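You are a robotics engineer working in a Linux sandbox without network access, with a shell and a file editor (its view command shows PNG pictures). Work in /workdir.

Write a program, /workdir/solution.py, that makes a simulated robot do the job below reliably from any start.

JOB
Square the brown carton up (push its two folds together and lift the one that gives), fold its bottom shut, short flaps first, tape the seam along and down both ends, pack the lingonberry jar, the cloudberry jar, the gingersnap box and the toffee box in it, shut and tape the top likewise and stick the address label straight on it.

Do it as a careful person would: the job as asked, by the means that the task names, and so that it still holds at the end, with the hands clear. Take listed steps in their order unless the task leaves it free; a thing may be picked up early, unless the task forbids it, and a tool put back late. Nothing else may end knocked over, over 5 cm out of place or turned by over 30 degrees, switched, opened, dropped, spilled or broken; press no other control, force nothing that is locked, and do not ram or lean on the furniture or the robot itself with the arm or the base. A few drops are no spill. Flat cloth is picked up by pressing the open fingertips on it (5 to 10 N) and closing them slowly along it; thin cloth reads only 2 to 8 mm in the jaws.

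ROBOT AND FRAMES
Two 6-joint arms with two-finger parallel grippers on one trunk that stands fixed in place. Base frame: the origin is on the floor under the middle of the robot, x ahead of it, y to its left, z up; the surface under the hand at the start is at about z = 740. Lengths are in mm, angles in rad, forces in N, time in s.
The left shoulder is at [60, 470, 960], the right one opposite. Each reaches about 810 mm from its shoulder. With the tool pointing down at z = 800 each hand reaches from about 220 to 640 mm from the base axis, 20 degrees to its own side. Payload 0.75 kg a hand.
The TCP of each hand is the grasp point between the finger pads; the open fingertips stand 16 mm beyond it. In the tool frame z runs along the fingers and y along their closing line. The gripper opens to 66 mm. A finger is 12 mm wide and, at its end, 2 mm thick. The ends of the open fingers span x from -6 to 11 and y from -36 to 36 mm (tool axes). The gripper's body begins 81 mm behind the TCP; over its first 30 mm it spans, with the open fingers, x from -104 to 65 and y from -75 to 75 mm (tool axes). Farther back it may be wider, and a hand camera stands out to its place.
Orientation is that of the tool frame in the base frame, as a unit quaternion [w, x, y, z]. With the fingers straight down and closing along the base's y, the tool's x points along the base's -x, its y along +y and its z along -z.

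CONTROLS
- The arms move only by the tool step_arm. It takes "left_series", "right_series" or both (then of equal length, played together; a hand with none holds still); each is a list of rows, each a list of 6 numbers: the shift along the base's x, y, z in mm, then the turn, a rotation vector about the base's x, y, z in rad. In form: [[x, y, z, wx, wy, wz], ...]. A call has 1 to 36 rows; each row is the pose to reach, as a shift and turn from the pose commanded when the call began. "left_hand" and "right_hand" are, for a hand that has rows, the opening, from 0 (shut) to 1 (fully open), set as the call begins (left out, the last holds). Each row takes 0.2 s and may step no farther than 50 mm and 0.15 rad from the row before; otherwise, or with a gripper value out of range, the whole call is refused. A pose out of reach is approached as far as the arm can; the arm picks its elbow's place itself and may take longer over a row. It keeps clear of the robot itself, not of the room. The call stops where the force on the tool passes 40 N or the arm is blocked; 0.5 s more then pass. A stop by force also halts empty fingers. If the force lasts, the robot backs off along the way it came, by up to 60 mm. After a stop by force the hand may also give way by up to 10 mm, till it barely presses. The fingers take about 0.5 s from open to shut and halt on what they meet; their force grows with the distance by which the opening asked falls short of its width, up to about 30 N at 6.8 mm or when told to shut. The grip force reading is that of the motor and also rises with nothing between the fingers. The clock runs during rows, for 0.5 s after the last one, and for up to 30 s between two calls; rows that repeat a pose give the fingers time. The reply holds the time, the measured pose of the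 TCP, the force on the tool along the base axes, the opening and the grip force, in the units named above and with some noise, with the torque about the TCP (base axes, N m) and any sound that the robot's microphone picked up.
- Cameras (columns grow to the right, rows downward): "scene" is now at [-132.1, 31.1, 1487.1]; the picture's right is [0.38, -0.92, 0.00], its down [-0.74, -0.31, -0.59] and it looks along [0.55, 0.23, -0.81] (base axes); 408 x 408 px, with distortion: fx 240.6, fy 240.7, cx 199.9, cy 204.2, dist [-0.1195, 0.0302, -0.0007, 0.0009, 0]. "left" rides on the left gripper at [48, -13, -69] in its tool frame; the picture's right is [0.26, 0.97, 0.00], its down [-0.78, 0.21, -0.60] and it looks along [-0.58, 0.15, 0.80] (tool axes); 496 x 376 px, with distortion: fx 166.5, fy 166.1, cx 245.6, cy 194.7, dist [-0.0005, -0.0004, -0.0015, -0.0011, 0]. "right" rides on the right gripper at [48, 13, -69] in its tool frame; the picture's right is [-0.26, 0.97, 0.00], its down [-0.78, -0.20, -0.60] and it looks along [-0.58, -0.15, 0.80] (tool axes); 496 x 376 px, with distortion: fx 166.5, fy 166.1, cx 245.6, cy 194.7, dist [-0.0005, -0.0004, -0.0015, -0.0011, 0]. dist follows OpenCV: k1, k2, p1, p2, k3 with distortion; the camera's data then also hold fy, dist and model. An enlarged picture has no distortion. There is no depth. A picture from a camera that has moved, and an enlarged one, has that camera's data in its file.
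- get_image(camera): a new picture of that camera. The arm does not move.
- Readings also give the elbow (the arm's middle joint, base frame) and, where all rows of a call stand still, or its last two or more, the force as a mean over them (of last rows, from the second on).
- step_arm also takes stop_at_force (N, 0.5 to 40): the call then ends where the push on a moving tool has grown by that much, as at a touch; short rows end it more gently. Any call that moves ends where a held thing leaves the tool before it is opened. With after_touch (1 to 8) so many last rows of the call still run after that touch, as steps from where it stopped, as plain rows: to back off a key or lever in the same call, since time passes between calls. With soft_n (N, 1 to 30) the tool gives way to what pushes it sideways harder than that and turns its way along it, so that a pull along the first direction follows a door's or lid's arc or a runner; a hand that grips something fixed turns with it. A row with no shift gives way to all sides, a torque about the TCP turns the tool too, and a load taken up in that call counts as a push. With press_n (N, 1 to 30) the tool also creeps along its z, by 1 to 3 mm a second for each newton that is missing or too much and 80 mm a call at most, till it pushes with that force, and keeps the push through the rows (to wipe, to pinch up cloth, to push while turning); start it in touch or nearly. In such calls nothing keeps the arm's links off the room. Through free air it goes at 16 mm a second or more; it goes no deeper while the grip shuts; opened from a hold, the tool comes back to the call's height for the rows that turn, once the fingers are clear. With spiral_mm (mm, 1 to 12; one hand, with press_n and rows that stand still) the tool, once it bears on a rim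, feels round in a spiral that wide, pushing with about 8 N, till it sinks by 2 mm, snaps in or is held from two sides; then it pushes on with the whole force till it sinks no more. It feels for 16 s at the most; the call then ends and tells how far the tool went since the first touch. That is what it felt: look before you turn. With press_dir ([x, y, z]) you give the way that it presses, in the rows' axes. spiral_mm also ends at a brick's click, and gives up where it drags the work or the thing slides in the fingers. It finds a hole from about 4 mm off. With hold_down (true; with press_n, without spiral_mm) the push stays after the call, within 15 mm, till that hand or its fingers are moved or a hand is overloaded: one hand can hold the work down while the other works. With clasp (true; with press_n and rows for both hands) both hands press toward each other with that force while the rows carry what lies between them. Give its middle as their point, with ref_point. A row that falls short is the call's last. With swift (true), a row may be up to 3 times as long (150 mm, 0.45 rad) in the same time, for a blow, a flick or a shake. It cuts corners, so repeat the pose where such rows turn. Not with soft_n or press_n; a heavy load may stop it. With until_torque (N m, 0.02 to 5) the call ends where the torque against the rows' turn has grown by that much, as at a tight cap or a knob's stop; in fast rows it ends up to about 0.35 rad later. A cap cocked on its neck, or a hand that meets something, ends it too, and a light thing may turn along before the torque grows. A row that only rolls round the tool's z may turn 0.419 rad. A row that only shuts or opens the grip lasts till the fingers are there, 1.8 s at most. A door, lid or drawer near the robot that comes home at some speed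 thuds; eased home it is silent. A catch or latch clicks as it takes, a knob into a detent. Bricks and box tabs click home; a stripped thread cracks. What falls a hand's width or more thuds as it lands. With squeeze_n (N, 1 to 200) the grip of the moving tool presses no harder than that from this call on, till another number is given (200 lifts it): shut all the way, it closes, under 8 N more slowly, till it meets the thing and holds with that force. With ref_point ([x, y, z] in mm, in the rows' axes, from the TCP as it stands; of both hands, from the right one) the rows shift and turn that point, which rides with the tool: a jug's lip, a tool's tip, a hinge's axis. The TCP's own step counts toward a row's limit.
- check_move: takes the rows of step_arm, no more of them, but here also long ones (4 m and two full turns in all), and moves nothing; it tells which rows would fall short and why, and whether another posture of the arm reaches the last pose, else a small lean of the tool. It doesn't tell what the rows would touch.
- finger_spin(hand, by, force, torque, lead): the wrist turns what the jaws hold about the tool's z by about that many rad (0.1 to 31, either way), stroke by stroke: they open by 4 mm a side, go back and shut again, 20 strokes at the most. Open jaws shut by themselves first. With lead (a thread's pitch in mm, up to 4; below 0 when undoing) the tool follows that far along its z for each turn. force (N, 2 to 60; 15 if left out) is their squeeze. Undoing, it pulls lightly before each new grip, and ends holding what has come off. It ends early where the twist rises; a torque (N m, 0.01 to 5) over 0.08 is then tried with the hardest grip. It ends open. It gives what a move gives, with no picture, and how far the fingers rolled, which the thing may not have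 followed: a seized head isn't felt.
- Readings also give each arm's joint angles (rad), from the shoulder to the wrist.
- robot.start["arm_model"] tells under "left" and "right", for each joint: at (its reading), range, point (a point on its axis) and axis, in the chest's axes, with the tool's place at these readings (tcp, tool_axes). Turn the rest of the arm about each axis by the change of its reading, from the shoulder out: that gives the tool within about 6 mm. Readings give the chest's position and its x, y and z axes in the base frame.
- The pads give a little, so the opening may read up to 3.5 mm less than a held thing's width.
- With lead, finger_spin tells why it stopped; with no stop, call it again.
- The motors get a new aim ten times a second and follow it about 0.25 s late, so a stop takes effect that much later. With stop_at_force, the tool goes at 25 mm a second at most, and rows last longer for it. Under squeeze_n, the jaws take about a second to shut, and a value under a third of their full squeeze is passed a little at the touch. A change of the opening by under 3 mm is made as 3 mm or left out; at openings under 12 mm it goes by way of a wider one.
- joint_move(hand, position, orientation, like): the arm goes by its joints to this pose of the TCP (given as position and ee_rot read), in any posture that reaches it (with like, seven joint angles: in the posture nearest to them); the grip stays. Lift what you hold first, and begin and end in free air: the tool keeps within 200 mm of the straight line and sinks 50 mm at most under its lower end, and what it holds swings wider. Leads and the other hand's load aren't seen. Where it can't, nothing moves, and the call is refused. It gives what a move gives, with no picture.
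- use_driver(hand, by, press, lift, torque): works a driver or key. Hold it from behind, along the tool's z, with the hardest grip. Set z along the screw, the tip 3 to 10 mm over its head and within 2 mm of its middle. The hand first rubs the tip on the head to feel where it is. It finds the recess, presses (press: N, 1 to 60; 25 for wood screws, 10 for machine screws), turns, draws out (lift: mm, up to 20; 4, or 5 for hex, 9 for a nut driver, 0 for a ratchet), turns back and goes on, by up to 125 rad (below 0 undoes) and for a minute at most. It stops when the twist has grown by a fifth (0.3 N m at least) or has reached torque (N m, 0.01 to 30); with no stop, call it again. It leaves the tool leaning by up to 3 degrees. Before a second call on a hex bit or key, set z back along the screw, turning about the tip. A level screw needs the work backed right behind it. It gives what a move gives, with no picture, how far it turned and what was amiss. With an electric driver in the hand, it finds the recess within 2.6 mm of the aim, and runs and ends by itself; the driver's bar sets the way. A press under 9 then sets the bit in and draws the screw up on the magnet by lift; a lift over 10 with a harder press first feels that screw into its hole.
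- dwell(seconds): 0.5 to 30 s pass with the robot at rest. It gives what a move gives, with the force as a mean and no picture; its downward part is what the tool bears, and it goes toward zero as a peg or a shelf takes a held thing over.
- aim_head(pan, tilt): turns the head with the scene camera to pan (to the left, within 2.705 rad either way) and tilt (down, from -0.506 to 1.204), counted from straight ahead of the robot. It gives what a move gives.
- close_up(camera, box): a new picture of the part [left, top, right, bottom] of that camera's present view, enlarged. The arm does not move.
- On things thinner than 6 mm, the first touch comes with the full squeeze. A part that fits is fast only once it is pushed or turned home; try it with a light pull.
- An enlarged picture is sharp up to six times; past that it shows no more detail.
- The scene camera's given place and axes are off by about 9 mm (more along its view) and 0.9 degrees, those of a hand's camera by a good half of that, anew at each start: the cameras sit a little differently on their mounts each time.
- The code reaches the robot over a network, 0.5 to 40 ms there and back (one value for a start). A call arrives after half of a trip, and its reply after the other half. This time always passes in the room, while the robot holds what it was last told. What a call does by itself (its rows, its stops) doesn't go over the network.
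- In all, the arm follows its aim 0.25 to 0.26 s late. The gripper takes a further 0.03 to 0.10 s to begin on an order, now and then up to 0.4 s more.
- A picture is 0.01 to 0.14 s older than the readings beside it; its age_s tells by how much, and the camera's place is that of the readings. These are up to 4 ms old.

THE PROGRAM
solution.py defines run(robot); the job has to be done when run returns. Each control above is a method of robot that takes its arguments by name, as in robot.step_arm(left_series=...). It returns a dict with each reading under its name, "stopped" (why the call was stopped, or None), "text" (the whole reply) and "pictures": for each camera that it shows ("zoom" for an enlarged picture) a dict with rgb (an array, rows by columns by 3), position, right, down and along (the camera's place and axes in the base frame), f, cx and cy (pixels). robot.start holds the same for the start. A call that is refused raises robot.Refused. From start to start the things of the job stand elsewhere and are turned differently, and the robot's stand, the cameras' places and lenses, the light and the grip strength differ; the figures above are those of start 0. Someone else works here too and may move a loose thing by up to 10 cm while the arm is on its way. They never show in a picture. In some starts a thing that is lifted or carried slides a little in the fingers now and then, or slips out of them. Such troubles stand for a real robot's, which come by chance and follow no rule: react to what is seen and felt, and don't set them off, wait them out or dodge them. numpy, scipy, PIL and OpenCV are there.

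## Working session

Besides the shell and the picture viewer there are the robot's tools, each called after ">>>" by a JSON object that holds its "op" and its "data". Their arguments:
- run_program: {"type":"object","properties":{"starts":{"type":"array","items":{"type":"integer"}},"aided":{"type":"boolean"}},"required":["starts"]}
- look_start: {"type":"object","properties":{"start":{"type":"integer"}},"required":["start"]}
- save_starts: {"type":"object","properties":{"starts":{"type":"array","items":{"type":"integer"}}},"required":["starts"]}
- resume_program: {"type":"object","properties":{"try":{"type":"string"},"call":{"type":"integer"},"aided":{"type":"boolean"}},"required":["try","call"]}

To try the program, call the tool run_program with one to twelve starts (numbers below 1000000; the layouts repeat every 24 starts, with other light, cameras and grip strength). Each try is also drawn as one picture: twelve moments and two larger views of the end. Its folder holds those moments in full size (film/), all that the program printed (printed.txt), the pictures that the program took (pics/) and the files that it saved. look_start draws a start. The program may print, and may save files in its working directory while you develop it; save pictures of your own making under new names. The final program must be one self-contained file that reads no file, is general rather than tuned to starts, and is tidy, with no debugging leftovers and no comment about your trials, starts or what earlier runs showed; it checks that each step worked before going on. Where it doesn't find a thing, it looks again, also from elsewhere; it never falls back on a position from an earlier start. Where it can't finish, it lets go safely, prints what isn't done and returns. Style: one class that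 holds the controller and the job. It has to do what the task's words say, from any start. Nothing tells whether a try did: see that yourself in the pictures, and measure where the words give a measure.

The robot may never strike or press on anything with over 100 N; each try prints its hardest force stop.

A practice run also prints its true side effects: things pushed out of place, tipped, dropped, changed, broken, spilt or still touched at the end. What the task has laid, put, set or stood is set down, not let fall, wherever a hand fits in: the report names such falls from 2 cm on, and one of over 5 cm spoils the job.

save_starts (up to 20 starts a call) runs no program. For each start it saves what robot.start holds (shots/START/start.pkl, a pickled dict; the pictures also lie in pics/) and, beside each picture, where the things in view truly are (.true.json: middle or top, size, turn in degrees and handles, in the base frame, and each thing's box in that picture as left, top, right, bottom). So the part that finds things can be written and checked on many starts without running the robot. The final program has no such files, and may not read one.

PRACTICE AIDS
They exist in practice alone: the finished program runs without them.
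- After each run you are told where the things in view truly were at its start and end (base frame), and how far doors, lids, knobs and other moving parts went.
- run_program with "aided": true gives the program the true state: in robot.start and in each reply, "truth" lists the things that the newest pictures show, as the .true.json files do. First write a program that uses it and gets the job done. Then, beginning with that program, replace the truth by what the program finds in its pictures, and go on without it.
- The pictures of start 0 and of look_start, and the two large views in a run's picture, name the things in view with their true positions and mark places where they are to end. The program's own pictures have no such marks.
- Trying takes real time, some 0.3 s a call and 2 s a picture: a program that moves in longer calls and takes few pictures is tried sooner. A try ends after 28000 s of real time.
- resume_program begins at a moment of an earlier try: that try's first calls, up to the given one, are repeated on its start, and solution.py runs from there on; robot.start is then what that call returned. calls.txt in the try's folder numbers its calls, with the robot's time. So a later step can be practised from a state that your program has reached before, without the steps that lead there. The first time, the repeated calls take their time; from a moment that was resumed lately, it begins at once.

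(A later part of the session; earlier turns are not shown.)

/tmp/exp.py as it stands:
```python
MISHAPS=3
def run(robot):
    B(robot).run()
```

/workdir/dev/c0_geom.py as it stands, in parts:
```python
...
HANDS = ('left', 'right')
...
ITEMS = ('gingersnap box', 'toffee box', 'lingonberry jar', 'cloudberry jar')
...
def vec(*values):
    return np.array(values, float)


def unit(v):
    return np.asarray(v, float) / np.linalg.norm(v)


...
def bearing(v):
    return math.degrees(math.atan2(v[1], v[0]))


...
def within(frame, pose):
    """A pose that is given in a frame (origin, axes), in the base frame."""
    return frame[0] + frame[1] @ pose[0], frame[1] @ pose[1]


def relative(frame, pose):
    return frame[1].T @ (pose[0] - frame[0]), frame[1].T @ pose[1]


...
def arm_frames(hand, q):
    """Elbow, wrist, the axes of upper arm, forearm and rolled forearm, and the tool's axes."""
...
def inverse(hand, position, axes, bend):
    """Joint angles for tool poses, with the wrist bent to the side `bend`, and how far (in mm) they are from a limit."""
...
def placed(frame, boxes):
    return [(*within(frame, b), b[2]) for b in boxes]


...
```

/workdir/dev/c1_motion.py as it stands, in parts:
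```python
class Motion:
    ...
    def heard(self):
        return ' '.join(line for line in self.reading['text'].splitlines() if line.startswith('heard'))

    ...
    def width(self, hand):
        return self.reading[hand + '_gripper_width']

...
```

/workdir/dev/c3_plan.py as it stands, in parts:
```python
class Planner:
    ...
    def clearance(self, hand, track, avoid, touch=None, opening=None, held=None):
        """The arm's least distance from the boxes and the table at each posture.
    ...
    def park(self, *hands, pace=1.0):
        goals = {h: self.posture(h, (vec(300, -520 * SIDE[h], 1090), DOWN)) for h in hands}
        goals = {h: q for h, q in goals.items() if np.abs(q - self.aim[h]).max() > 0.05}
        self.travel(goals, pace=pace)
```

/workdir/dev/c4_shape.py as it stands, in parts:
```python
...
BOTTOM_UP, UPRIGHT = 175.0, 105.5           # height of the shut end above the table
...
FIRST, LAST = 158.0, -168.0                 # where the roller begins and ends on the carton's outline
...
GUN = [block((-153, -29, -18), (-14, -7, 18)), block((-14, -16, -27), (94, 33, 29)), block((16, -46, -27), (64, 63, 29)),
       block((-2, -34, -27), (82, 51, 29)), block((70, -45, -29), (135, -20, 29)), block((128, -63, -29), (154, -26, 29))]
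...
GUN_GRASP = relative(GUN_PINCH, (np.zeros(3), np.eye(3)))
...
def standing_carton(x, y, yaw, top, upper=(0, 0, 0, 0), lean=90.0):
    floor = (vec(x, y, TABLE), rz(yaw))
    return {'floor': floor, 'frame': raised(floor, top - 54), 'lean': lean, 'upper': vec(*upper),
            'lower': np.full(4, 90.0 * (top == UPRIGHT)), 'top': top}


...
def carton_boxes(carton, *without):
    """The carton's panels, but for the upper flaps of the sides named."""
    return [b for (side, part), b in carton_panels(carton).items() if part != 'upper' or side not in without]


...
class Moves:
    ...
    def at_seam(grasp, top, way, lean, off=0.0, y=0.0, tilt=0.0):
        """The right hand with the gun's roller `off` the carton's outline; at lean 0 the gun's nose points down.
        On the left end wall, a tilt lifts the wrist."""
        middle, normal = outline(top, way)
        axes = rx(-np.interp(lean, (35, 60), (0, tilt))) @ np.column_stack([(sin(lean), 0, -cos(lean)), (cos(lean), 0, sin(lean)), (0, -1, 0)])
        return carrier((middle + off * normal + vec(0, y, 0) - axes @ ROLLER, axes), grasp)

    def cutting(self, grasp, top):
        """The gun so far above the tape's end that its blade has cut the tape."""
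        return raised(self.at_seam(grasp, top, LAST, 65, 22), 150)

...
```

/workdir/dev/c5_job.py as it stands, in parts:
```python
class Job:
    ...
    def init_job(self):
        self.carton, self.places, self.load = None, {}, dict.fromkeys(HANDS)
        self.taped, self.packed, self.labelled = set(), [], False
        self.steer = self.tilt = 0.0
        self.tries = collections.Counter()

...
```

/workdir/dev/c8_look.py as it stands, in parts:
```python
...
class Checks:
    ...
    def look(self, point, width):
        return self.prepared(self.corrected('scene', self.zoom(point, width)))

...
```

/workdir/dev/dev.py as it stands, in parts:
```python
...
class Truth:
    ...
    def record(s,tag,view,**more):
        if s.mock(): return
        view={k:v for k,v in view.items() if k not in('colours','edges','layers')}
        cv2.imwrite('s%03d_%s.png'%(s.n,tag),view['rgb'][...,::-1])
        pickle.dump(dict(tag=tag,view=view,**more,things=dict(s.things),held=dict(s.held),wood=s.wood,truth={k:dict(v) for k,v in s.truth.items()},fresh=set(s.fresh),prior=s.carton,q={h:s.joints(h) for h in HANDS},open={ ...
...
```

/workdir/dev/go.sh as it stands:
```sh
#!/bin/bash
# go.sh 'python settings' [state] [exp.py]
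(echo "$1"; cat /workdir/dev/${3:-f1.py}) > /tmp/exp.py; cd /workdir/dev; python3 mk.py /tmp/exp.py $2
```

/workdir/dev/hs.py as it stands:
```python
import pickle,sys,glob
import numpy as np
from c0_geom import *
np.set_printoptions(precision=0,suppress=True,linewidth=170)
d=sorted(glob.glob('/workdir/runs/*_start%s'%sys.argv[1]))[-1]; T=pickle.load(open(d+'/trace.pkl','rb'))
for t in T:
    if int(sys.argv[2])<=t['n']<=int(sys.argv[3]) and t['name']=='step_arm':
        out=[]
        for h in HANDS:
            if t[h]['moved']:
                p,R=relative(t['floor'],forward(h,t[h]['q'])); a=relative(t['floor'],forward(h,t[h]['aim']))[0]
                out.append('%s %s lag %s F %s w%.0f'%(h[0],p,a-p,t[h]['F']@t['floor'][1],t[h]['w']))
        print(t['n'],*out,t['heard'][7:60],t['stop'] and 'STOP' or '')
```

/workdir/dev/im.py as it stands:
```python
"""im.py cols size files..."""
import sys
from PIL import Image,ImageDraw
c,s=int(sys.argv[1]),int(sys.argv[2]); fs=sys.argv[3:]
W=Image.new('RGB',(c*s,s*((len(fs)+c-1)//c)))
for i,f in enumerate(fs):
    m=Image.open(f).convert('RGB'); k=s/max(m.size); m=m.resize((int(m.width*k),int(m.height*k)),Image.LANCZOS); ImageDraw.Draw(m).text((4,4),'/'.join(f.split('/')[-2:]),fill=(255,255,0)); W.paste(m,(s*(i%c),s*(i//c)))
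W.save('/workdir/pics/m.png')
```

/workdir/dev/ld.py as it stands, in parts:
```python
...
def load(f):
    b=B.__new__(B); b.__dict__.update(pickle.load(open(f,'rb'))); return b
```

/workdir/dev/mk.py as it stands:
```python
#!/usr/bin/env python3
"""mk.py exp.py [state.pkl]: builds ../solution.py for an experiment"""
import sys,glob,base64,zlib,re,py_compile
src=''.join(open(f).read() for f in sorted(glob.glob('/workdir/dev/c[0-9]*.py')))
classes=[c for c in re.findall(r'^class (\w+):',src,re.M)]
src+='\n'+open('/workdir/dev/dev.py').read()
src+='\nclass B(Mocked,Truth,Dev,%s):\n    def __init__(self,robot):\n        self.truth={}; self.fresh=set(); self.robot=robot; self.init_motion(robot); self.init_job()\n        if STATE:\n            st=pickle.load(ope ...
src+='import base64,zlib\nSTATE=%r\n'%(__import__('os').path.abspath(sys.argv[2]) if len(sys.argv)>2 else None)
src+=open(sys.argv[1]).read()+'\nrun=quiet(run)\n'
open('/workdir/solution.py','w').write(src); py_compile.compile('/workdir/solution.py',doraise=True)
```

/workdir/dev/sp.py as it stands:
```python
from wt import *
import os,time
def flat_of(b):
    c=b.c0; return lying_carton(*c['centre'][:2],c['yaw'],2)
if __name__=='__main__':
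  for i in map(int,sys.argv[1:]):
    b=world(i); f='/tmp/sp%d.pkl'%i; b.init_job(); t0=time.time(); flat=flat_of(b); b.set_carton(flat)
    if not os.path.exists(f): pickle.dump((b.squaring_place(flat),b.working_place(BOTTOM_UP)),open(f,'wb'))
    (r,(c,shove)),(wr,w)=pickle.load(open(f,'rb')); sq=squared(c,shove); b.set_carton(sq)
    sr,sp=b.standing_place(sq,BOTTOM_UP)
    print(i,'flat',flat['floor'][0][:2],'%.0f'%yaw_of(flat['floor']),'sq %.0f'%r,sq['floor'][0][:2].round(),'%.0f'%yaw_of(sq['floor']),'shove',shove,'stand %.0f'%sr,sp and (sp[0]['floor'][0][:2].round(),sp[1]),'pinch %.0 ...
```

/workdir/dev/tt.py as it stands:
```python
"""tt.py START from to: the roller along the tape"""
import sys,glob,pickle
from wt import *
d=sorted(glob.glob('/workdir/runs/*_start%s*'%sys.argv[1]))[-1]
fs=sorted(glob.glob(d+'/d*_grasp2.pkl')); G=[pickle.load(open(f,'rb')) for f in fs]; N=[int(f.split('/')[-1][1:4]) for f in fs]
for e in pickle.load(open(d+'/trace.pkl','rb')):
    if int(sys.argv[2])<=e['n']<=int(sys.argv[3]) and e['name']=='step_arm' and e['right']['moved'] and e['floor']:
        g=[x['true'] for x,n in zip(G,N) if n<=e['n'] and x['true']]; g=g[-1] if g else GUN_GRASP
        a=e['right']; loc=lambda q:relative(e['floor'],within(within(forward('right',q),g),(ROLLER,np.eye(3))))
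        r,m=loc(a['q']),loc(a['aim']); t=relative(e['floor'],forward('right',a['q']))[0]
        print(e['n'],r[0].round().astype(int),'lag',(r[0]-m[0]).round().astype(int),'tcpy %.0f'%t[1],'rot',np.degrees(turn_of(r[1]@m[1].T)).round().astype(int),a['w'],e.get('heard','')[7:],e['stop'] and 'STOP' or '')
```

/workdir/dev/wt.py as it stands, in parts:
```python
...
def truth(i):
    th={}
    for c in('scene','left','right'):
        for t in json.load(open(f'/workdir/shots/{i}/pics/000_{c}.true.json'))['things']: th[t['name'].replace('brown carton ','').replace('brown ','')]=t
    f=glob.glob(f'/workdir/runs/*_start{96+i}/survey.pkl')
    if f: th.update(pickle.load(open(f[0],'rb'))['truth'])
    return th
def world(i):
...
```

```bash
cd /workdir/dev; R=../runs/108_start127; python3 im.py 3 420 $R/s404_grasp2.png $R/s416_grasp2.png $R/s422_grasp2.png $R/s429_thing.png $R/s432_carton.png $R/s437_confirm.png; sed -n '/^416/,/^441/p' $R/log.txt | cut -c1-140; python3 - <<'EOF'
import pickle,glob
for f in sorted(glob.glob('/workdir/runs/108_start127/d4[0-3]*.pkl')):
    d=pickle.load(open(f,'rb')); c=d['truth']['carton']; print(f[-16:],'carton' in d['fresh'],c['centre'],c['yaw'],c['tilt'])
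EOF
```

```text
416   grasp 0.36 turn -8 err [  1. -24.  28.] w 22.9
416   grasp 0.36 turn -8 err [  1. -24.  28.] w 22.9
422   grasp 0.61 turn -3 err [ 3. -0. -0.] w 22.0
429    see15 gun 0.88 [ 371. -585.] [-0.  0.  0.] 0 tilt 0
430 833s carton 450 0.11 [ 313. -141.] -32 lean 87 [90. 90. 90. 90.] | err [-138. -614.] -44 tilt 90 lean 88 [90. 90. 90. 91.]
432 833s carton 800 0.39 [ 371. -101.] -91 lean 92 [-35.  92.  70.   0.] | err [ -73. -588.] -103 tilt 90 lean 88 [90. 90. 90. 91.]
434 833s carton 1300 0.32 [ 372. -102.] -82 lean 82 [48. 91. 42. 93.] | err [ -72. -589.] -94 tilt 90 lean 88 [90. 90. 90. 91.]
== 435 fold_short_flaps 833s cpu 107
437   confirm 0.19  err [-119.  -69.] -126 tilt 92 lean 88 [90. 90. 90. 90.]
STOP 440 stopped in row 5 (right hand): the force on the tool passed its limit at 49 N (the reading
STOP 441 stopped in row 10 (right hand): the force on the tool passed its limit at 42 N (the readin
Mishap: the left or the right hand is held up.
450 864s carton 450 0.20 [ 338. -127.] -90 lean 92 [-55.  92.  32.  -2.] | err [-101.  -25.] -130 tilt 88 lean 88 [90. 90. 90. 90.]
452 864s carton 800 0.23 [ 394. -263.] -90 lean 88 [-31.  92.  48.  -7.] | err [-143. -166.] -130 tilt 88 lean 88 [90. 90. 90. 90.]
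454 864s carton 1300 0.42 [365. -34.] -154 lean 104 [ 13. -22.  28.  -1.] | err [-22.  30.] 167 tilt 88 lean 88 [90. 90. 90. 90.]
455    see15 gun 0.87 [ 371. -585.] [-0.  0.  0.] 0 tilt 0
456    see15 label 0.20 [468.  58.] [-40.  27.   0.] 9 tilt 0
458    see150 label 0.29 [305. 117.] [-204.   85.    0.] -7 tilt 0
460    see600 label 0.43 [1055.  -89.] [ 547. -121.    0.] -79 tilt 0
462    see220 label 0.25 [641.   5.] [133. -27.   0.] 17 tilt 0
465    see220 label 0.37 [ 668. -223.] [ 159. -254.    0.] -24 tilt 0
468    see220 label 0.33 [772. 464.] [264. 432.   0.] 12 tilt 0
471    see220 label 0.37 [ 638. -216.] [ 130. -248.    0.] 45 tilt 0
474    see220 label 0.44 [775. 633.] [267. 602.   0.] 10 tilt 0
477    see220 label 0.31 [ 674. -940.] [ 166. -971.    0.] -49 tilt 0
479    see15 toffee 0.84 [267.  36.] [-0.  0.  0.] 1 tilt 0
480    see15 ginger 0.78 [276. 139.] [-0. -0.  0.] 0 tilt 0
481    see15 cloudb 0.18 [353.  14.] [-27.  21.   0.]  tilt 0
483    see150 cloudb 0.24 [476.  87.] [113. -43.  -8.]  tilt 0
485    see600 cloudb 0.24 [ 615. -299.] [ 236. -292.   -8.]  tilt 0
487    see220 cloudb 0.29 [ 718. -330.] [ 338. -323.   -8.]  tilt 0
489    see220 cloudb 0.35 [879.  69.] [499.  77.  -8.]  tilt 0
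492    see220 cloudb 0.31 [ 642. -100.] [263. -92.  -8.]  tilt 0
495    see220 cloudb 0.33 [870.  95.] [490. 102.  -8.]  tilt 0
498    see220 cloudb 0.33 [ 620. -319.] [ 240. -311.   -8.]  tilt 0
501    see220 cloudb 0.23 [499. 764.] [136. 633.  -8.]  tilt 0
504    see220 cloudb 0.46 [ 508. -724.] [ 129. -716.   -8.]  tilt 0
505    see15 lingon 0.92 [363. 131.] [-1.  0.  0.]  tilt 0
== 505 fold_short_flaps 935s cpu 122
   pick fold the short flaps -87 {'left': (12,), 'right': (0,)}
Mishap: there is no room to fold the short flaps.
514 944s carton 450 0.42 [365. -34.] -154 lean 105 [ 13. -22.  28.  -1.] | err [-22.  29.] 167 tilt 88 lean 88 [90. 90. 90. 90.]
516 944s carton 800 0.42 [365. -34.] -154 lean 105 [ 14. -22.  28.  -1.] | err [-21.  29.] 167 tilt 88 lean 88 [90. 90. 90. 90.]
518 944s carton 1300 0.42 [365. -34.] -154 lean 105 [ 12. -22.  28.  -1.] | err [-21.  29.] 167 tilt 88 lean 88 [90. 90. 90. 90.]
519    see15 gun 0.88 [ 371. -585.] [-1.  0.  0.] 0 tilt 0
520    see15 label 0.20 [467.  59.] [-41.  27.   0.] 9 tilt 0
522    see150 label 0.29 [304. 117.] [-204.   85.    0.] -7 tilt 0
524    see600 label 0.43 [1055.  -91.] [ 547. -122.    0.] -79 tilt 0
526    see220 label 0.23 [642.   6.] [134. -26.   0.] 17 tilt 0
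529    see220 label 0.37 [ 668. -222.] [ 159. -254.    0.] -23 tilt 0
532    see220 label 0.34 [770. 463.] [261. 431.   0.] 11 tilt 0
535    see220 label 0.38 [ 658. -197.] [ 150. -229.    0.] 47 tilt 0
538    see220 label 0.43 [782. 631.] [274. 599.   0.] 10 tilt 0
541    see220 label 0.32 [ 655. -907.] [ 147. -939.    0.] -49 tilt 0
543    see15 toffee 0.84 [267.  36.] [-0.  0.  0.] 1 tilt 0
544    see15 ginger 0.78 [276. 139.] [-0. -0.  0.] 0 tilt 0
545    see15 cloudb 0.34 [ 524. -724.] [ 144. -716.   -8.]  tilt 0
547    see150 cloudb 0.44 [ 648. -745.] [ 269. -738.   -8.]  tilt 0
549    see600 cloudb 0.44 [ 648. -745.] [ 269. -738.   -8.]  tilt 0
551    see220 cloudb 0.44 [ 593. -791.] [ 213. -784.   -8.]  tilt 0
553    see220 cloudb 0.47 [ 508. -724.] [ 128. -716.   -8.]  tilt 0
554    see15 lingon 0.92 [363. 131.] [-1.  0.  0.]  tilt 0
== 554 fold_short_flaps 992s cpu 138
   pick fold the short flaps -88 {'left': (12,), 'right': (0,)}
Mishap: there is no room to fold the short flaps.
563 1001s carton 450 0.42 [365. -34.] -154 lean 105 [ 14. -22.  28.  -0.] | err [-21.  29.] 167 tilt 88 lean 88 [90. 90. 90. 90.]
565 1001s carton 800 0.42 [365. -34.] -154 lean 105 [ 14. -22.  28.  -0.] | err [-21.  29.] 167 tilt 88 lean 88 [90. 90. 90. 90.]
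567 1001s carton 1300 0.42 [365. -34.] -154 lean 105 [ 14. -22.  28.  -1.] | err [-22.  29.] 167 tilt 88 lean 88 [90. 90. 90. 90.]
568    see15 gun 0.87 [ 371. -585.] [-1.  0.  0.] 0 tilt 0
569    see15 label 0.20 [468.  58.] [-40.  26.   0.] 9 tilt 0
571    see150 label 0.29 [304. 117.] [-204.   85.    0.] -7 tilt 0
573    see600 label 0.42 [1055.  -89.] [ 547. -121.    0.] -79 tilt 0
575    see220 label 0.24 [640.   6.] [132. -26.   0.] 18 tilt 0
578    see220 label 0.35 [ 666. -224.] [ 158. -256.    0.] -24 tilt 0
581    see220 label 0.33 [768. 463.] [260. 431.   0.] 12 tilt 0
584    see220 label 0.37 [ 657. -199.] [ 149. -231.    0.] 47 tilt 0
587    see220 label 0.43 [783. 632.] [275. 600.   0.] 10 tilt 0
590    see220 label 0.31 [ 653. -908.] [ 145. -940.    0.] -49 tilt 0
592    see15 toffee 0.85 [267.  36.] [-0.  0.  0.] 1 tilt 0
593    see15 ginger 0.78 [276. 139.] [-0. -0.  0.] 0 tilt 0
594    see15 cloudb 0.34 [ 524. -724.] [ 144. -716.   -8.]  tilt 0
596    see150 cloudb 0.45 [ 648. -745.] [ 269. -738.   -8.]  tilt 0
597    see15 lingon 0.92 [363. 131.] [-1.  0.  0.]  tilt 0
== 597 fold_short_flaps 1042s cpu 152
   pick fold the short flaps -88 {'left': (12,), 'right': (0,)}
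Mishap: there is no room to fold the short flaps.
EXC KeyError('mishaps') [('run', 2614), ('run', 2632), ('run', 1969), ('do_job', 1955), ('let_everything_go', 2590)]
/d404_grasp2.pkl True [307.1, -202.7, 861.0] -42.7 90
/d416_grasp2.pkl True [282.8, 407.7, 1024.0] 23.3 86
/d422_grasp2.pkl True [330.0, 418.1, 1003.0] 11.3 90
7/d429_thing.pkl True [329.0, 418.1, 1003.0] 12.3 90
/d430_carton.pkl True [329.0, 418.1, 1003.0] 12.3 90
/d432_carton.pkl True [329.0, 418.1, 1003.0] 12.3 90
/d434_carton.pkl True [329.0, 418.1, 1003.0] 12.3 90
27/d435_tape.pkl True [329.0, 418.1, 1003.0] 12.3 90
d437_confirm.pkl True [467.2, -35.7, 931.0] 35.3 92
```

View /workdir/pics/m.png

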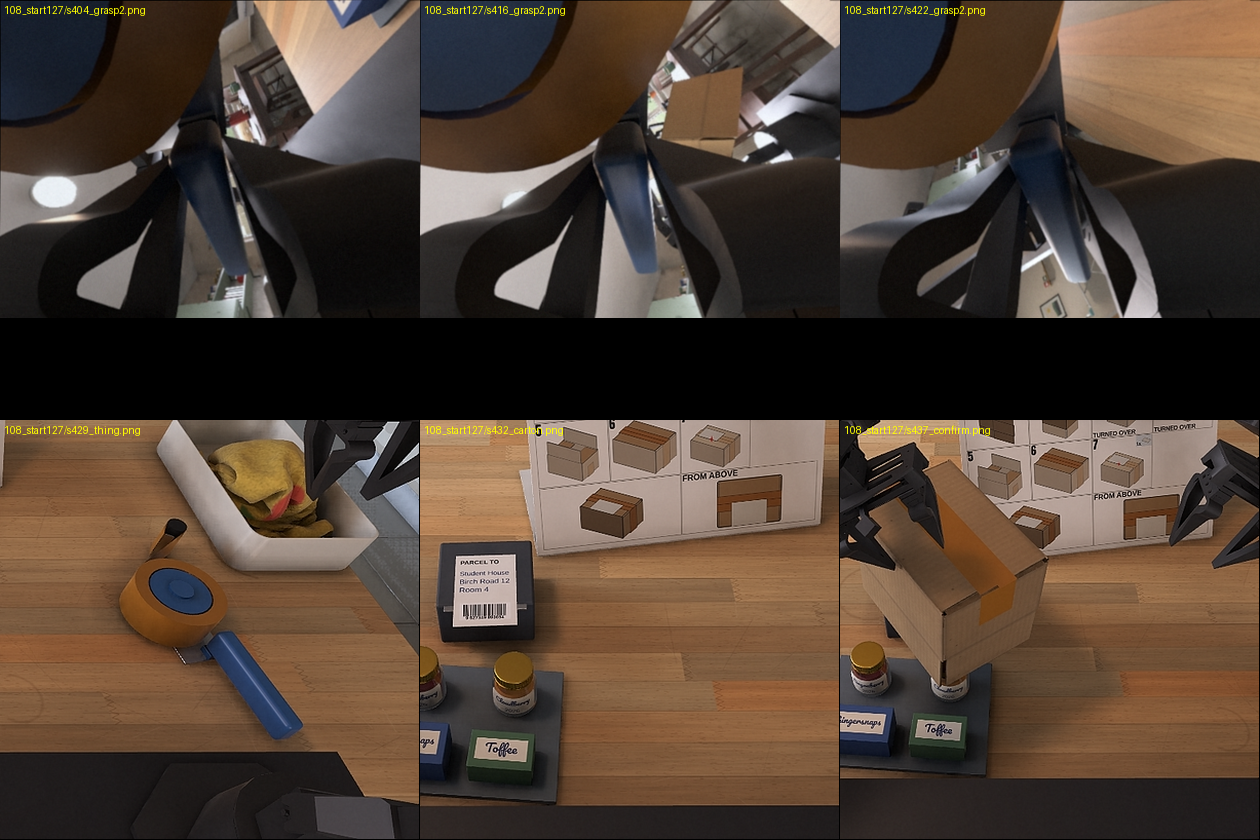

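```bash
cd /workdir/dev; sed -n 291,300p c4_shape.py; python3 tt.py 123 608 636; python3 hs.py 123 617 624 | grep " l "; echo; python3 tt.py 140 518 542;  sed -n '/== 475/,/== 562/p' ../runs/108_start140/log.txt | cut -c1-120
```

```text
            path = [self.at_seam(grasp, top, *p, tilt=tilt) for p in ((-125, lean, 12), (-134, lean, -5), (LAST, lean))] + [self.cutting(grasp, top)]
            right, room = inverse('right', *map(np.array, zip(*[within(carton['floor'], p) for p in path])), TAPING['right'])
            room = min(room.min() - 10, self.clearance('right', right, avoid, walls, 22, gun).min() + 10)
            if room > best[0] and best[0] < 15:
                poses = [within(carton['floor'], self.on_top(top, -6, *hold)) for hold in holds]
                left, reach = inverse('left', *map(np.array, zip(*poses)), TAPING['left'])
                reach = np.minimum(reach, self.clearance('left', left, avoid, walls, 66, []) - 4) + 10
                apart = self.clearance('left', left, [], self.arm_boxes('right', right[1], 22, gun), 66, []) - 4
                rooms = np.minimum(np.minimum(apart, reach), room)
                k = np.argmax(rooms + 0.05 * np.minimum(apart, 50))
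608 [ 25  -2 114] lag [ 5 -2 -1] tcpy 5 rot [ 0 -1  0] 21.8 rip 
612 [  0  -2 116] lag [ 2 -3  1] tcpy 5 rot [ 0 -1  0] 21.8 rip 
613 [-24   0 115] lag [ 2  0 -1] tcpy 7 rot [ 0 -1  0] 21.8 rip, rip 
614 [-45  -1 116] lag [4 0 0] tcpy 5 rot [ 0 -1  0] 21.8 rip 
615 [-68  -1 115] lag [4 0 0] tcpy 6 rot [ 0 -1  0] 21.8 rip 
616 [-91  -2 115] lag [4 0 0] tcpy 5 rot [ 0 -1  0] 21.8 rip 
617 [-123   -6   98] lag [ 1 -4  7] tcpy 39 rot [ 2  4 -1] 21.8  
618 [-125   -4   91] lag [ 0 -2  0] tcpy 42 rot [0 0 0] 21.8  
623 [-122   -9   89] lag [-1 -2 -3] tcpy 41 rot [0 0 0] 21.8  
624 [-117  -10   88] lag [-4 -3 -4] tcpy 40 rot [0 1 0] 21.8  
625 [-117  -10   88] lag [-4 -4 -4] tcpy 41 rot [0 1 0] 21.8  
626 [-115   -7   90] lag [-2 -1 -2] tcpy 43 rot [0 1 0] 21.8  
627 [-112   -8   92] lag [ 1 -1  0] tcpy 42 rot [0 0 0] 22.2  
628 [-108   -9   93] lag [5 0 1] tcpy 41 rot [ 0 -1  0] 22.6  
629 [-105  -11   96] lag [ 7 -2  4] tcpy 41 rot [ 0 -1 -1] 23.3  
630 [-102   -9   96] lag [11  0  5] tcpy 43 rot [ 0 -2 -1] 23.7  
631 [-96 -10  85] lag [16  1 10] tcpy 43 rot [ 0 -3 -1] 24.4  
632 [-89 -10  68] lag [24  2 10] tcpy 43 rot [-1 -4 -1] 25.5  
619 l [  9.  35. 160.] lag [-0.  1. -6.] F [-7.  2.  3.] w66  
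620 l [ 10.  35. 120.] lag [-1.  0. -1.] F [ 5. -2.  7.] w66  
621 l [  9.  35. 119.] lag [-0.  0. -0.] F [-7.  2. 24.] w66  

518 [ -1   2 115] lag [3 1 0] tcpy 7 rot [ 0 -1  0] 22.0 rip 
519 [-26   3 116] lag [1 2 1] tcpy 8 rot [0 0 0] 22.0 rip 
520 [-47   3 116] lag [3 3 1] tcpy 6 rot [ 0 -1  0] 22.0 rip 
521 [-71   2 116] lag [2 2 2] tcpy 5 rot [ 0 -1  0] 22.0 rip 
522 [-94   3 116] lag [3 2 1] tcpy 8 rot [ 0 -1  0] 22.0 rip 
523 [-124   -2   96] lag [ 0 -2  8] tcpy 41 rot [ 2  4 -1] 22.0  
524 [-127   -2   85] lag [-2 -2 -2] tcpy 43 rot [0 0 0] 22.0  
529 [-118  -10   76] lag [-9 -4 -3] tcpy 36 rot [0 2 0] 22.0  
530 [-114   -9   75] lag [-13  -5  -4] tcpy 37 rot [0 2 0] 22.0  
531 [-111   -5   77] lag [-10  -3  -3] tcpy 40 rot [0 2 0] 22.3  
532 [-107   -7   76] lag [-6 -3 -4] tcpy 39 rot [0 2 0] 23.0  
533 [-104   -6   77] lag [-4 -1 -3] tcpy 41 rot [0 1 0] 23.4  
534 [-100   -6   79] lag [ 0  0 -1] tcpy 41 rot [ 0  1 -1] 23.8  
535 [-95  -8  80] lag [5 0 1] tcpy 40 rot [ 0  0 -1] 24.5  
536 [-92  -9  81] lag [9 1 1] tcpy 40 rot [ 0 -1 -1] 25.2  
537 [-87 -10  67] lag [14  1  4] tcpy 39 rot [ 0 -2 -1] 25.9  
538 [-83  -6  58] lag [18  5 12] tcpy 41 rot [ 0 -3 -1] 26.6  
== 475 tape 907s cpu 75
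476    see15 gun 0.82 [ 448. -492.] [-1.  1.  0.] 0 tilt 0
479    confirm gun 0.46 [ 448. -493.] [-2. -0.  0.] 0 tilt 0
481    confirm gun 0.33 [ 449. -492.] [-0. -0.  0.] 0 tilt 0
482    confirm gun 0.62 [ 448. -492.] [-1.  1.  0.] 0 tilt 0
487   grasp 0.66 turn -1 err [ 2. -1. -0.] w 22.0
REFUSED joint_move it found no way there; nothing moved
498   grasp 0.50 turn -0 err [-2. -2. -2.] w 22.0
528   grasp 0.56 turn 1 err [-17.  -8.   2.] w 22.0
Mishap: the tape does not run.
546   grasp 0.19 turn -20 err [-10. -13. -13.] w 22.3
546   grasp 0.26 turn -30 err [ -9. -13.  19.] w 22.3
  >> 547 heard: snap
REFUSED joint_move it found no way there; nothing moved
552   grasp 0.27 turn -19 err [ -2.  -4. -29.] w 22.0
552   grasp 0.38 turn -27 err [ 0. -4.  1.] w 22.0
559    see15 gun 0.85 [ 462. -492.] [-1.  1.  0.] 0 tilt 0
560 1074s carton 450 0.55 [ 370. -150.] -53 lean 92 [90. 90. 90. 90.] | err [2. 1.] 0 tilt 90 lean 93 [90. 90. 90. 90.]
561    see15 gun 0.85 [ 462. -492.] [-1.  1.  0.] 0 tilt 0
562    see15 label 0.83 [540. 171.] [-0.  0.  0.] 0 tilt 0
== 562 tape 1074s cpu 79
```

```bash
cd /workdir/dev; cat > f9.py <<'EOF'
class C(B):
    def guide(s,*st,**k):
        super().guide(*st,**k)
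        if st[-1][0]<=-134:
            keep=s.reading; h=s.heard(); p=within(s.carton['floor'],(vec(-130,0,90),np.eye(3)))[0]; v=s.look(p,330); s.record('end',v); s.reading=keep
            g=s.truth['blue tape gun']; L=lambda p:relative(s.carton['floor'],(vec(*p),np.eye(3)))[0].round()
            C_,H=L(g['centre']),L(g['handles'][0]); d=unit(C_-H)
            print(s.n,st[-1],k.get('force'),h[7:],'w',s.width('right'),'C',C_,'H',H,'lean %.0f'%(bearing((-d[2],d[0]))-10.8),'carton',L(s.truth['carton']['centre']),'F',(keep['right_ft_force']@s.carton['floor'][1]).round())
def run(robot):
    C(robot).run()
EOF
./go.sh 'MISHAPS=0' ../runs/108_start140/at475.pkl f9.py
```

```text
(no output)
```

>>> {"op": "resume_program", "data": {"try": "108_start140", "call": 475, "aided": true}}

```text
start 140: the program ran to its end; ended at 1025 s after 74 calls; force stops 0; side effects: parcel front top is still touched; parcel gun is still touched; picture: runs/109_start140/film.png
truly, at the start (base frame, mm): brown carton middle [438.0, -160.0, 742.0], turned -75.0 degrees; lingonberry jar middle [434.0, 190.0, 781.0], turned -93.0 degrees; brown carton inside top [395.0, -171.0, 813.0], turned -75.0 degrees; cloudberry jar middle [429.0, 80.0, 781.0], turned -93.0 degrees; gingersnap box middle [347.0, 194.0, 768.0], turned -93.0 degrees; toffee box middle [342.0, 84.0, 765.0], turned -93.0 degrees; address label middle [537.0, 179.0, 815.0], turned -87.0 degrees; preserve board middle [389.0, 137.0, 744.0], turned -93.0 degrees; label feeder middle [563.0, 180.0, 777.0], turned -87.0 degrees; brown carton left bottom flap middle [351.0, -152.0, 748.0], turned to 0.0 degrees (shut 90.0, open 0.0); brown carton front bottom flap middle [355.0, -182.0, 742.0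], turned to 0.0 degrees (shut 90.0, open 0.0); brown carton left wall middle [430.0, -131.0, 748.0], turned to 2.0 degrees (shut 90.0, open 0.0); brown carton left top flap middle [510.0, -110.0, 748.0], turned to 0.0 degrees (shut 90.0, open 0.0); brown carton front top flap middle [522.0, -138.0, 742.0], turned to 0.0 degrees (shut 90.0, open 0.0); brown carton back bottom flap middle [391.0, -317.0, 751.0], turned to 0.0 degrees (shut 90.0, open 0.0); brown carton back wall middle [474.0, -295.0, 751.0], turned to 178.0 degrees (shut 90.0, open 0.0)
truly, at the end (base frame, mm): brown carton middle [418.0, -91.0, 792.0], turned -52.0 degrees; lingonberry jar middle [340.0, -155.0, 776.0], turned -65.0 degrees; brown carton inside top [362.0, -135.0, 748.0], turned -52.0 degrees; cloudberry jar middle [394.0, -115.0, 776.0], turned -53.0 degrees; gingersnap box middle [333.0, -85.0, 767.0], turned 38.0 degrees; toffee box middle [378.0, -198.0, 765.0], turned 41.0 degrees; address label middle [537.0, 179.0, 815.0], turned -87.0 degrees; brown carton front top flap middle [390.0, -113.0, 843.0], turned to 90.4 degrees (shut 90.0, open 0.0); brown carton right top flap middle [403.0, -191.0, 839.0], turned to 90.0 degrees (shut 90.0, open 0.0); blue tape gun middle [259.0, 56.0, 869.0], turned -70.0 degrees; brown carton back top flap middle [337.0, -162.0, 843.0], turned to 90.2 degrees (shut 90.0, open 0.0); brown carton left top flap middle [324.0, -85.0, 839.0], turned to 90.0 degrees (shut 90.0, open 0.0); brown carton right wall middle [426.0, -218.0, 792.0], turned to 87.2 degrees (shut 90.0, open 0.0); brown carton front bottom flap middle [390.0, -113.0, 742.0], turned to 90.0 degrees (shut 90.0, open 0.0); brown carton back wall middle [309.0, -184.0, 792.0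], turned to 92.8 degrees (shut 90.0, open 0.0); brown carton left wall middle [301.0, -58.0, 792.0], turned to 87.2 degrees (shut 90.0, open 0.0)
truly, parts that move: brown carton left bottom flap turns from 90 (shut) to 0 (open) degrees: 0 at the start, 0 to 156.4 on the way, 89.7 at the end; brown carton front bottom flap turns from 90 (shut) to 0 (open) degrees: 0 at the start, -1.1 to 90.4 on the way, 90 at the end; brown carton left wall turns from 90 (shut) to 0 (open) degrees: 2 at the start, 2 to 135.1 on the way, 87.2 at the end; brown carton left top flap turns from 90 (shut) to 0 (open) degrees: 0 at the start, 0 to 135.8 on the way, 90 at the end; brown carton front top flap turns from 90 (shut) to 0 (open) degrees: 0 at the start, -105.7 to 90.8 on the way, 90.4 at the end; brown carton back bottom flap turns from 90 (shut) to 0 (open) degrees: 0 at the start, -1.7 to 90.5 on the way, 90.1 at the end; brown carton back wall turns from 90 (shut) to 0 (open) degrees: 178 at the start, 45 to 178 on the way, 92.8 at the end; brown carton back top flap turns from 90 (shut) to 0 (open) degrees: 0 at the start, -113.4 to 90.4 on the way, 90.2 at the end
EXC KeyError('mishaps') [('run', 2614), ('run', 2640), ('run', 1969), ('do_job', 1955), ('let_everything_go', 2590)]
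```

```bash
cd /workdir/dev; R=../runs/109_start140; tail -18 $R/log.txt | cut -c1-150; F=($R/s*_end.png); python3 im.py 3 440 ${F[0]} ${F[2]} ${F[4]} ${F[6]} ${F[8]} ${F[10]}
```

```text
482    confirm gun 0.61 [ 448. -492.] [-1.  1.  0.] 0 tilt 0
487   grasp 0.66 turn -1 err [ 1. -1.  0.] w 22.0
REFUSED joint_move it found no way there; nothing moved
498   grasp 0.51 turn -1 err [-2. -3.  0.] w 22.0
524 (-134, 72, 12) None  w 22.0 C [-249.   39.  170.] H [-342.   46.  182.] lean 72 carton [-5. 71. 52.] F [ 3. -1. -1.]
528   grasp 0.62 turn -1 err [-0. -6.  1.] w 22.0
530 (-134, 72, 8) None  w 22.0 C [-240.   41.  169.] H [-335.   47.  181.] lean 72 carton [-5. 71. 52.] F [-14.  10. -10.]
532 (-134, 72, 0) None  w 22.0 C [-235.   38.  169.] H [-329.   44.  181.] lean 72 carton [-5. 71. 52.] F [-15.  10. -10.]
534 (-134, 72, 0) 2.5  w 22.0 C [-235.   38.  169.] H [-329.   45.  182.] lean 71 carton [-5. 71. 52.] F [-5.  2. -8.]
536 (-134, 72, 0) 5.0  w 22.0 C [-233.   39.  170.] H [-328.   47.  183.] lean 71 carton [-5. 71. 52.] F [ 1. -4. -7.]
538 (-134, 72, 0) 7.5  w 22.0 C [-233.   40.  170.] H [-326.   48.  184.] lean 71 carton [-5. 71. 52.] F [-10.   3.  -6.]
540 (-134, 72, 0) 10.0  w 22.3 C [-231.   39.  170.] H [-325.   49.  185.] lean 70 carton [-5. 71. 52.] F [-15.   8.  -9.]
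542 (-134, 72, 0) 12.5  w 22.7 C [-229.   38.  169.] H [-322.   50.  186.] lean 69 carton [-5. 71. 52.] F [-16.   9.  -8.]
544 (-134, 72, 0) 15.0  w 23.4 C [-226.   37.  166.] H [-319.   50.  184.] lean 68 carton [-5. 71. 52.] F [-17.   8.  -9.]
546 (-151, 72, 0) 17.5  w 24.1 C [-222.   36.  147.] H [-313.   52.  168.] lean 66 carton [-5. 71. 52.] F [-7. -0. -0.]
548 (-168.0, 72, 0) 21.5  w 24.8 C [-219.   35.  129.] H [-308.   56.  151.] lean 65 carton [-5. 71. 52.] F [-9.  1.  1.]
Mishap: the tape does not run.
EXC KeyError('mishaps') [('run', 2614), ('run', 2640), ('run', 1969), ('do_job', 1955), ('let_everything_go', 2590)]
```

View /workdir/pics/m.png

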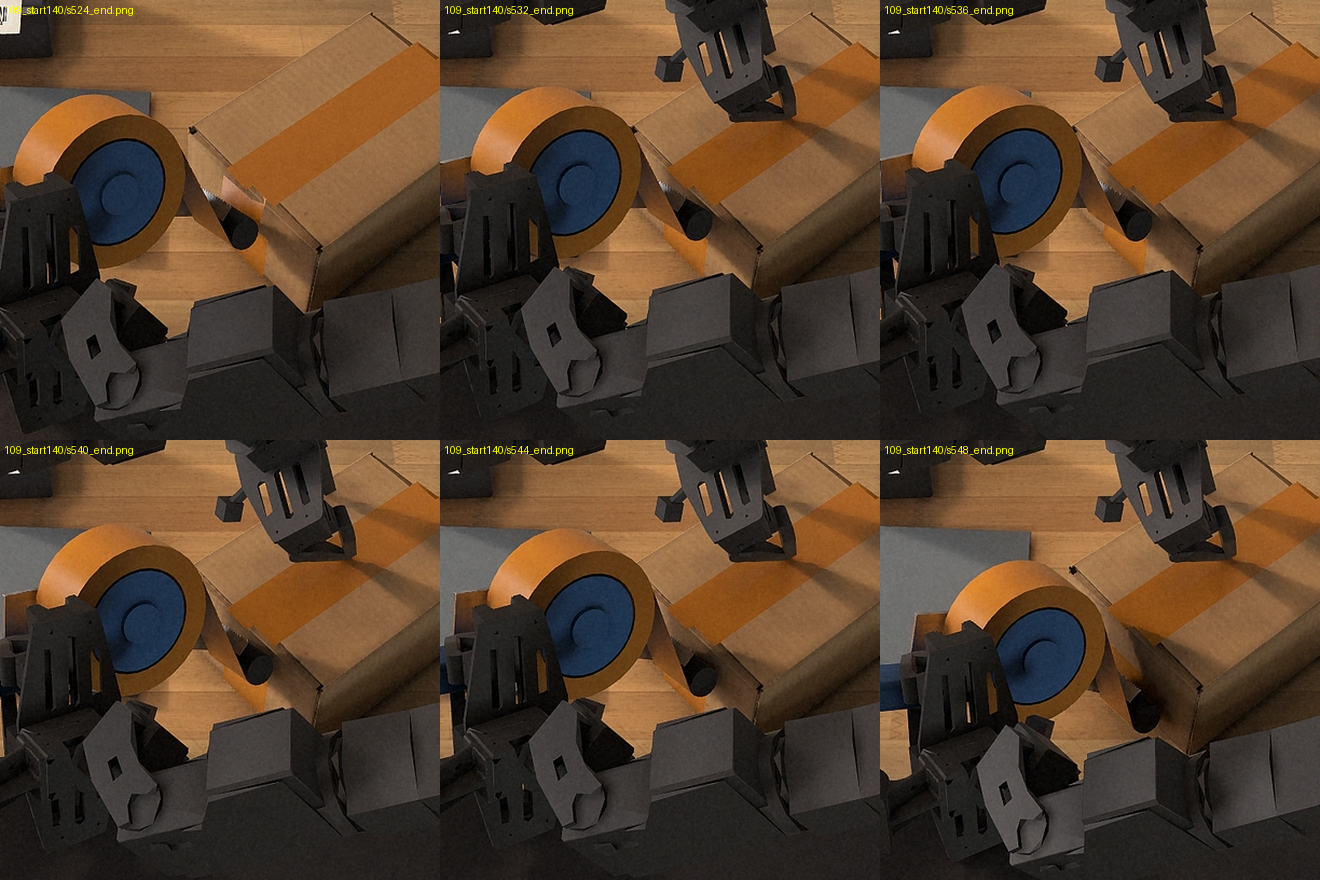

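```bash
cd /workdir/dev; cat > le.py <<'EOF'
from sp import *
b=world(20); b.init_job(); b.world={k:v for k,v in b.world.items() if k not in ITEMS+('gun',)}
for place in ((366,-146,-52),(400,-160,-50),(380,-180,-42),(400,-120,-42)):
  c=standing_carton(*place,UPRIGHT,(90,)*4); print(place)
  for lean,tilt in ((78,0),(70,0),(78,8),(78,14),(86,14),(72,14),(78,26),(72,26)):
    top=UPRIGHT; g=GUN_GRASP; gun=placed(g,GUN)
    path=[b.at_seam(g,top,*p,tilt=tilt) for p in ((-125,lean,12),(-134,lean,-5),(LAST,lean))]+[b.cutting(g,top)]
    q,room=inverse('right',*map(np.array,zip(*[within(c['floor'],p) for p in path])),-1)
    cl=lambda av,t:b.clearance('right',q,av,t,22,gun).round()[1:3]
    print('  ',lean,tilt,'room',room.round()[1:3],'free',cl([],[]),'body',cl(b.BODY,[]),'walls',cl([],carton_boxes(c)),np.degrees(q[2]).round(),arm_frames('right',q[2])[1].round())
EOF
python3 le.py
```

```text
(366, -146, -52)
   78 0 room [64. 49.] free [60. 48.] body [-16. -50.] walls [60. 48.] [  93.   48.   99.   60.  -72. -106.] [ 37. -43. 866.]
   70 0 room [71. 61.] free [60. 60.] body [  7. -27.] walls [60. 60.] [ 92.  43. 102.  59. -71. -99.] [ 44. -52. 889.]
   78 8 room [64. 58.] free [60. 58.] body [ -6. -40.] walls [60. 58.] [  92.   45.   98.   64.  -62. -111.] [ 46. -36. 892.]
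   78 14 room [62. 59.] free [60. 60.] body [  1. -33.] walls [60. 60.] [  91.   43.   97.   69.  -56. -116.] [ 55. -30. 911.]
   86 14 room [60. 53.] free [60. 43.] body [-21. -54.] walls [60. 43.] [  92.   46.   96.   69.  -57. -122.] [ 45. -27. 888.]
   72 14 room [64. 62.] free [60. 60.] body [ 18. -16.] walls [60. 60.] [  90.   40.   99.   69.  -54. -112.] [ 63. -33. 928.]
   78 26 room [55. 54.] free [60. 60.] body [ 16. -18.] walls [60. 60.] [  88.   40.   93.   84.  -44. -132.] [ 77. -13. 945.]
   72 26 room [55. 54.] free [60. 60.] body [32. -2.] walls [60. 60.] [  87.   38.   94.   84.  -43. -128.] [ 88. -14. 960.]
(400, -160, -50)
   78 0 room [71. 55.] free [60. 48.] body [-16. -45.] walls [60. 48.] [  89.   45.  106.   53.  -71. -101.] [ 68. -69. 866.]
   70 0 room [80. 67.] free [60. 60.] body [  7. -27.] walls [60. 60.] [ 88.  41. 109.  52. -70. -93.] [ 75. -78. 889.]
   78 8 room [74. 65.] free [60. 58.] body [ -6. -33.] walls [60. 58.] [  88.   42.  105.   57.  -61. -105.] [ 77. -62. 892.]
   78 14 room [72. 69.] free [60. 60.] body [  1. -27.] walls [60. 60.] [  87.   40.  104.   61.  -54. -110.] [ 85. -54. 911.]
   86 14 room [70. 60.] free [60. 43.] body [-20. -51.] walls [60. 43.] [  88.   44.  102.   61.  -56. -116.] [ 75. -52. 888.]
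   72 14 room [73. 71.] free [60. 60.] body [ 18. -10.] walls [60. 60.] [  85.   37.  105.   61.  -52. -106.] [ 93. -58. 928.]
   78 26 room [64. 62.] free [60. 60.] body [ 16. -14.] walls [60. 60.] [  84.   37.   99.   75.  -40. -126.] [106. -37. 945.]
   72 26 room [63. 63.] free [60. 60.] body [32. -2.] walls [60. 60.] [  82.   35.   99.   76.  -39. -122.] [117. -38. 960.]
(380, -180, -42)
   78 0 room [71. 64.] free [60. 48.] body [-16. -50.] walls [60. 48.] [ 94.  40. 121.  47. -77. -91.] [  38. -136.  866.]
   70 0 room [77. 68.] free [60. 60.] body [  7. -27.] walls [60. 60.] [ 92.  35. 124.  46. -76. -85.] [  47. -144.  889.]
   78 8 room [97. 80.] free [60. 58.] body [ -6. -40.] walls [60. 58.] [ 92.  36. 121.  49. -66. -96.] [  46. -128.  892.]
   78 14 room [98. 87.] free [60. 60.] body [  1. -33.] walls [60. 60.] [  91.   33.  120.   52.  -57. -100.] [  53. -119.  911.]
   86 14 room [93. 76.] free [60. 43.] body [-21. -55.] walls [60. 43.] [  93.   37.  119.   52.  -60. -105.] [  44. -118.  888.]
   72 14 room [99. 96.] free [60. 60.] body [ 18. -16.] walls [60. 60.] [ 90.  30. 121.  51. -56. -95.] [  62. -122.  928.]
   78 26 room [87. 88.] free [60. 60.] body [ 16. -18.] walls [60. 60.] [  88.   30.  116.   62.  -41. -112.] [ 72. -99. 945.]
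   72 26 room [81. 88.] free [60. 60.] body [32. -2.] walls [60. 60.] [  86.   27.  116.   62.  -39. -108.] [ 83. -99. 960.]
(400, -120, -42)
   78 0 room [73. 57.] free [60. 48.] body [-16. -50.] walls [60. 48.] [ 90.  45. 107.  46. -70. -98.] [ 58. -76. 866.]
   70 0 room [83. 69.] free [60. 60.] body [  7. -27.] walls [60. 60.] [ 89.  40. 110.  45. -68. -90.] [ 67. -84. 889.]
   78 8 room [77. 66.] free [60. 58.] body [ -6. -37.] walls [60. 58.] [  89.   41.  107.   49.  -59. -102.] [ 66. -68. 892.]
   78 14 room [74. 71.] free [60. 60.] body [  1. -33.] walls [60. 60.] [  88.   39.  105.   54.  -51. -107.] [ 73. -59. 911.]
   86 14 room [73. 62.] free [60. 43.] body [-21. -53.] walls [60. 43.] [  90.   43.  104.   53.  -53. -113.] [ 64. -58. 888.]
   72 14 room [74. 73.] free [60. 60.] body [ 18. -16.] walls [60. 60.] [  87.   36.  106.   53.  -49. -102.] [ 82. -62. 928.]
   78 26 room [65. 64.] free [60. 60.] body [ 16. -18.] walls [60. 60.] [  86.   37.  100.   68.  -36. -123.] [ 92. -39. 945.]
   72 26 room [64. 63.] free [60. 60.] body [32. -2.] walls [60. 60.] [  84.   35.  100.   69.  -35. -120.] [103. -39. 960.]
```

```bash
cd /workdir; ls pics | head -40; ls runs | head -12; ls runs/00[1-3]*/ | head -40
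```

```text
m.png
mos.png
002_start1
004_start0
005_start14
006_start14
007_start20
007_start8
008_start8
008_start9
009_start8
010_start8
011_start8
012_start8
pics
```

```bash
cd /workdir/dev; cat > f10.py <<'EOF'
class C(B):
    def run(s):
        s.park(*HANDS)
        c=vec(*s.truth['parcel leaflet']['centre']) if 'parcel leaflet' in s.truth else vec(690,-130,873)
        for k,(dy,dz) in enumerate(((100,60),(-100,60),(100,-60),(-100,-60))):
            s.record('leaf%d'%k,s.look(c+vec(0.27*dz,dy,dz),250))
def run(robot):
    C(robot).run()
EOF
./go.sh '' ../runs/108_start140/at475.pkl f10.py
```

```text
(no output)
```

>>> {"op": "resume_program", "data": {"try": "108_start140", "call": 475, "aided": true}}

```text
start 140: the program ran to its end; ended at 908 s after 4 calls; force stops 0; side effects: none; picture: runs/110_start140/film.png
truly, at the start (base frame, mm): brown carton middle [438.0, -160.0, 742.0], turned -75.0 degrees; lingonberry jar middle [434.0, 190.0, 781.0], turned -93.0 degrees; brown carton inside top [395.0, -171.0, 813.0], turned -75.0 degrees; cloudberry jar middle [429.0, 80.0, 781.0], turned -93.0 degrees; gingersnap box middle [347.0, 194.0, 768.0], turned -93.0 degrees; toffee box middle [342.0, 84.0, 765.0], turned -93.0 degrees; address label middle [537.0, 179.0, 815.0], turned -87.0 degrees; preserve board middle [389.0, 137.0, 744.0], turned -93.0 degrees; label feeder middle [563.0, 180.0, 777.0], turned -87.0 degrees; brown carton left bottom flap middle [351.0, -152.0, 748.0], turned to 0.0 degrees (shut 90.0, open 0.0); brown carton front bottom flap middle [355.0, -182.0, 742.0], turned to 0.0 degrees (shut 90.0, open 0.0); brown carton left wall middle [430.0, -131.0, 748.0], turned to 2.0 degrees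 (shut 90.0, open 0.0); brown carton left top flap middle [510.0, -110.0, 748.0], turned to 0.0 degrees (shut 90.0, open 0.0); brown carton front top flap middle [522.0, -138.0, 742.0], turned to 0.0 degrees (shut 90.0, open 0.0); brown carton back bottom flap middle [391.0, -317.0, 751.0], turned to 0.0 degrees (shut 90.0, open 0.0); brown carton back wall middle [474.0, -295.0, 751.0], turned to 178.0 degrees (shut 90.0, open 0.0)
truly, at the end (base frame, mm): brown carton middle [418.0, -91.0, 792.0], turned -52.0 degrees; cloudberry jar middle [394.0, -115.0, 776.0], turned -53.0 degrees; address label middle [537.0, 179.0, 815.0], turned -87.0 degrees; blue tape gun middle [458.0, -486.0, 769.0], turned 6.0 degrees; brown carton back top flap middle [327.0, -170.0, 870.0], turned to 40.6 degrees (shut 90.0, open 0.0); brown carton right top flap middle [403.0, -191.0, 839.0], turned to 90.3 degrees (shut 90.0, open 0.0); brown carton right wall middle [426.0, -218.0, 792.0], turned to 87.2 degrees (shut 90.0, open 0.0); brown carton back wall middle [309.0, -184.0, 792.0], turned to 92.8 degrees (shut 90.0, open 0.0)
truly, parts that move: brown carton left bottom flap turns from 90 (shut) to 0 (open) degrees: 0 at the start, 0 to 0 on the way, 0 at the end; brown carton front bottom flap turns from 90 (shut) to 0 (open) degrees: 0 at the start, 0 to 0 on the way, 0 at the end; brown carton left wall turns from 90 (shut) to 0 (open) degrees: 2 at the start, 2 to 2 on the way, 2 at the end; brown carton left top flap turns from 90 (shut) to 0 (open) degrees: 0 at the start, 0 to 0 on the way, 0 at the end; brown carton front top flap turns from 90 (shut) to 0 (open) degrees: 0 at the start, 0 to 0 on the way, 0 at the end; brown carton back bottom flap turns from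 90 (shut) to 0 (open) degrees: 0 at the start, 0 to 0 on the way, 0 at the end; brown carton back wall turns from 90 (shut) to 0 (open) degrees: 178 at the start, 92.8 to 178 on the way, 92.8 at the end; brown carton back top flap turns from 90 (shut) to 0 (open) degrees: 40.6 at the start, 40.6 to 40.6 on the way, 40.6 at the end
END
```

```bash
cd /workdir/dev; python3 im.py 2 560 ../runs/110_start140/s*leaf*.png
```

```text
(no output)
```

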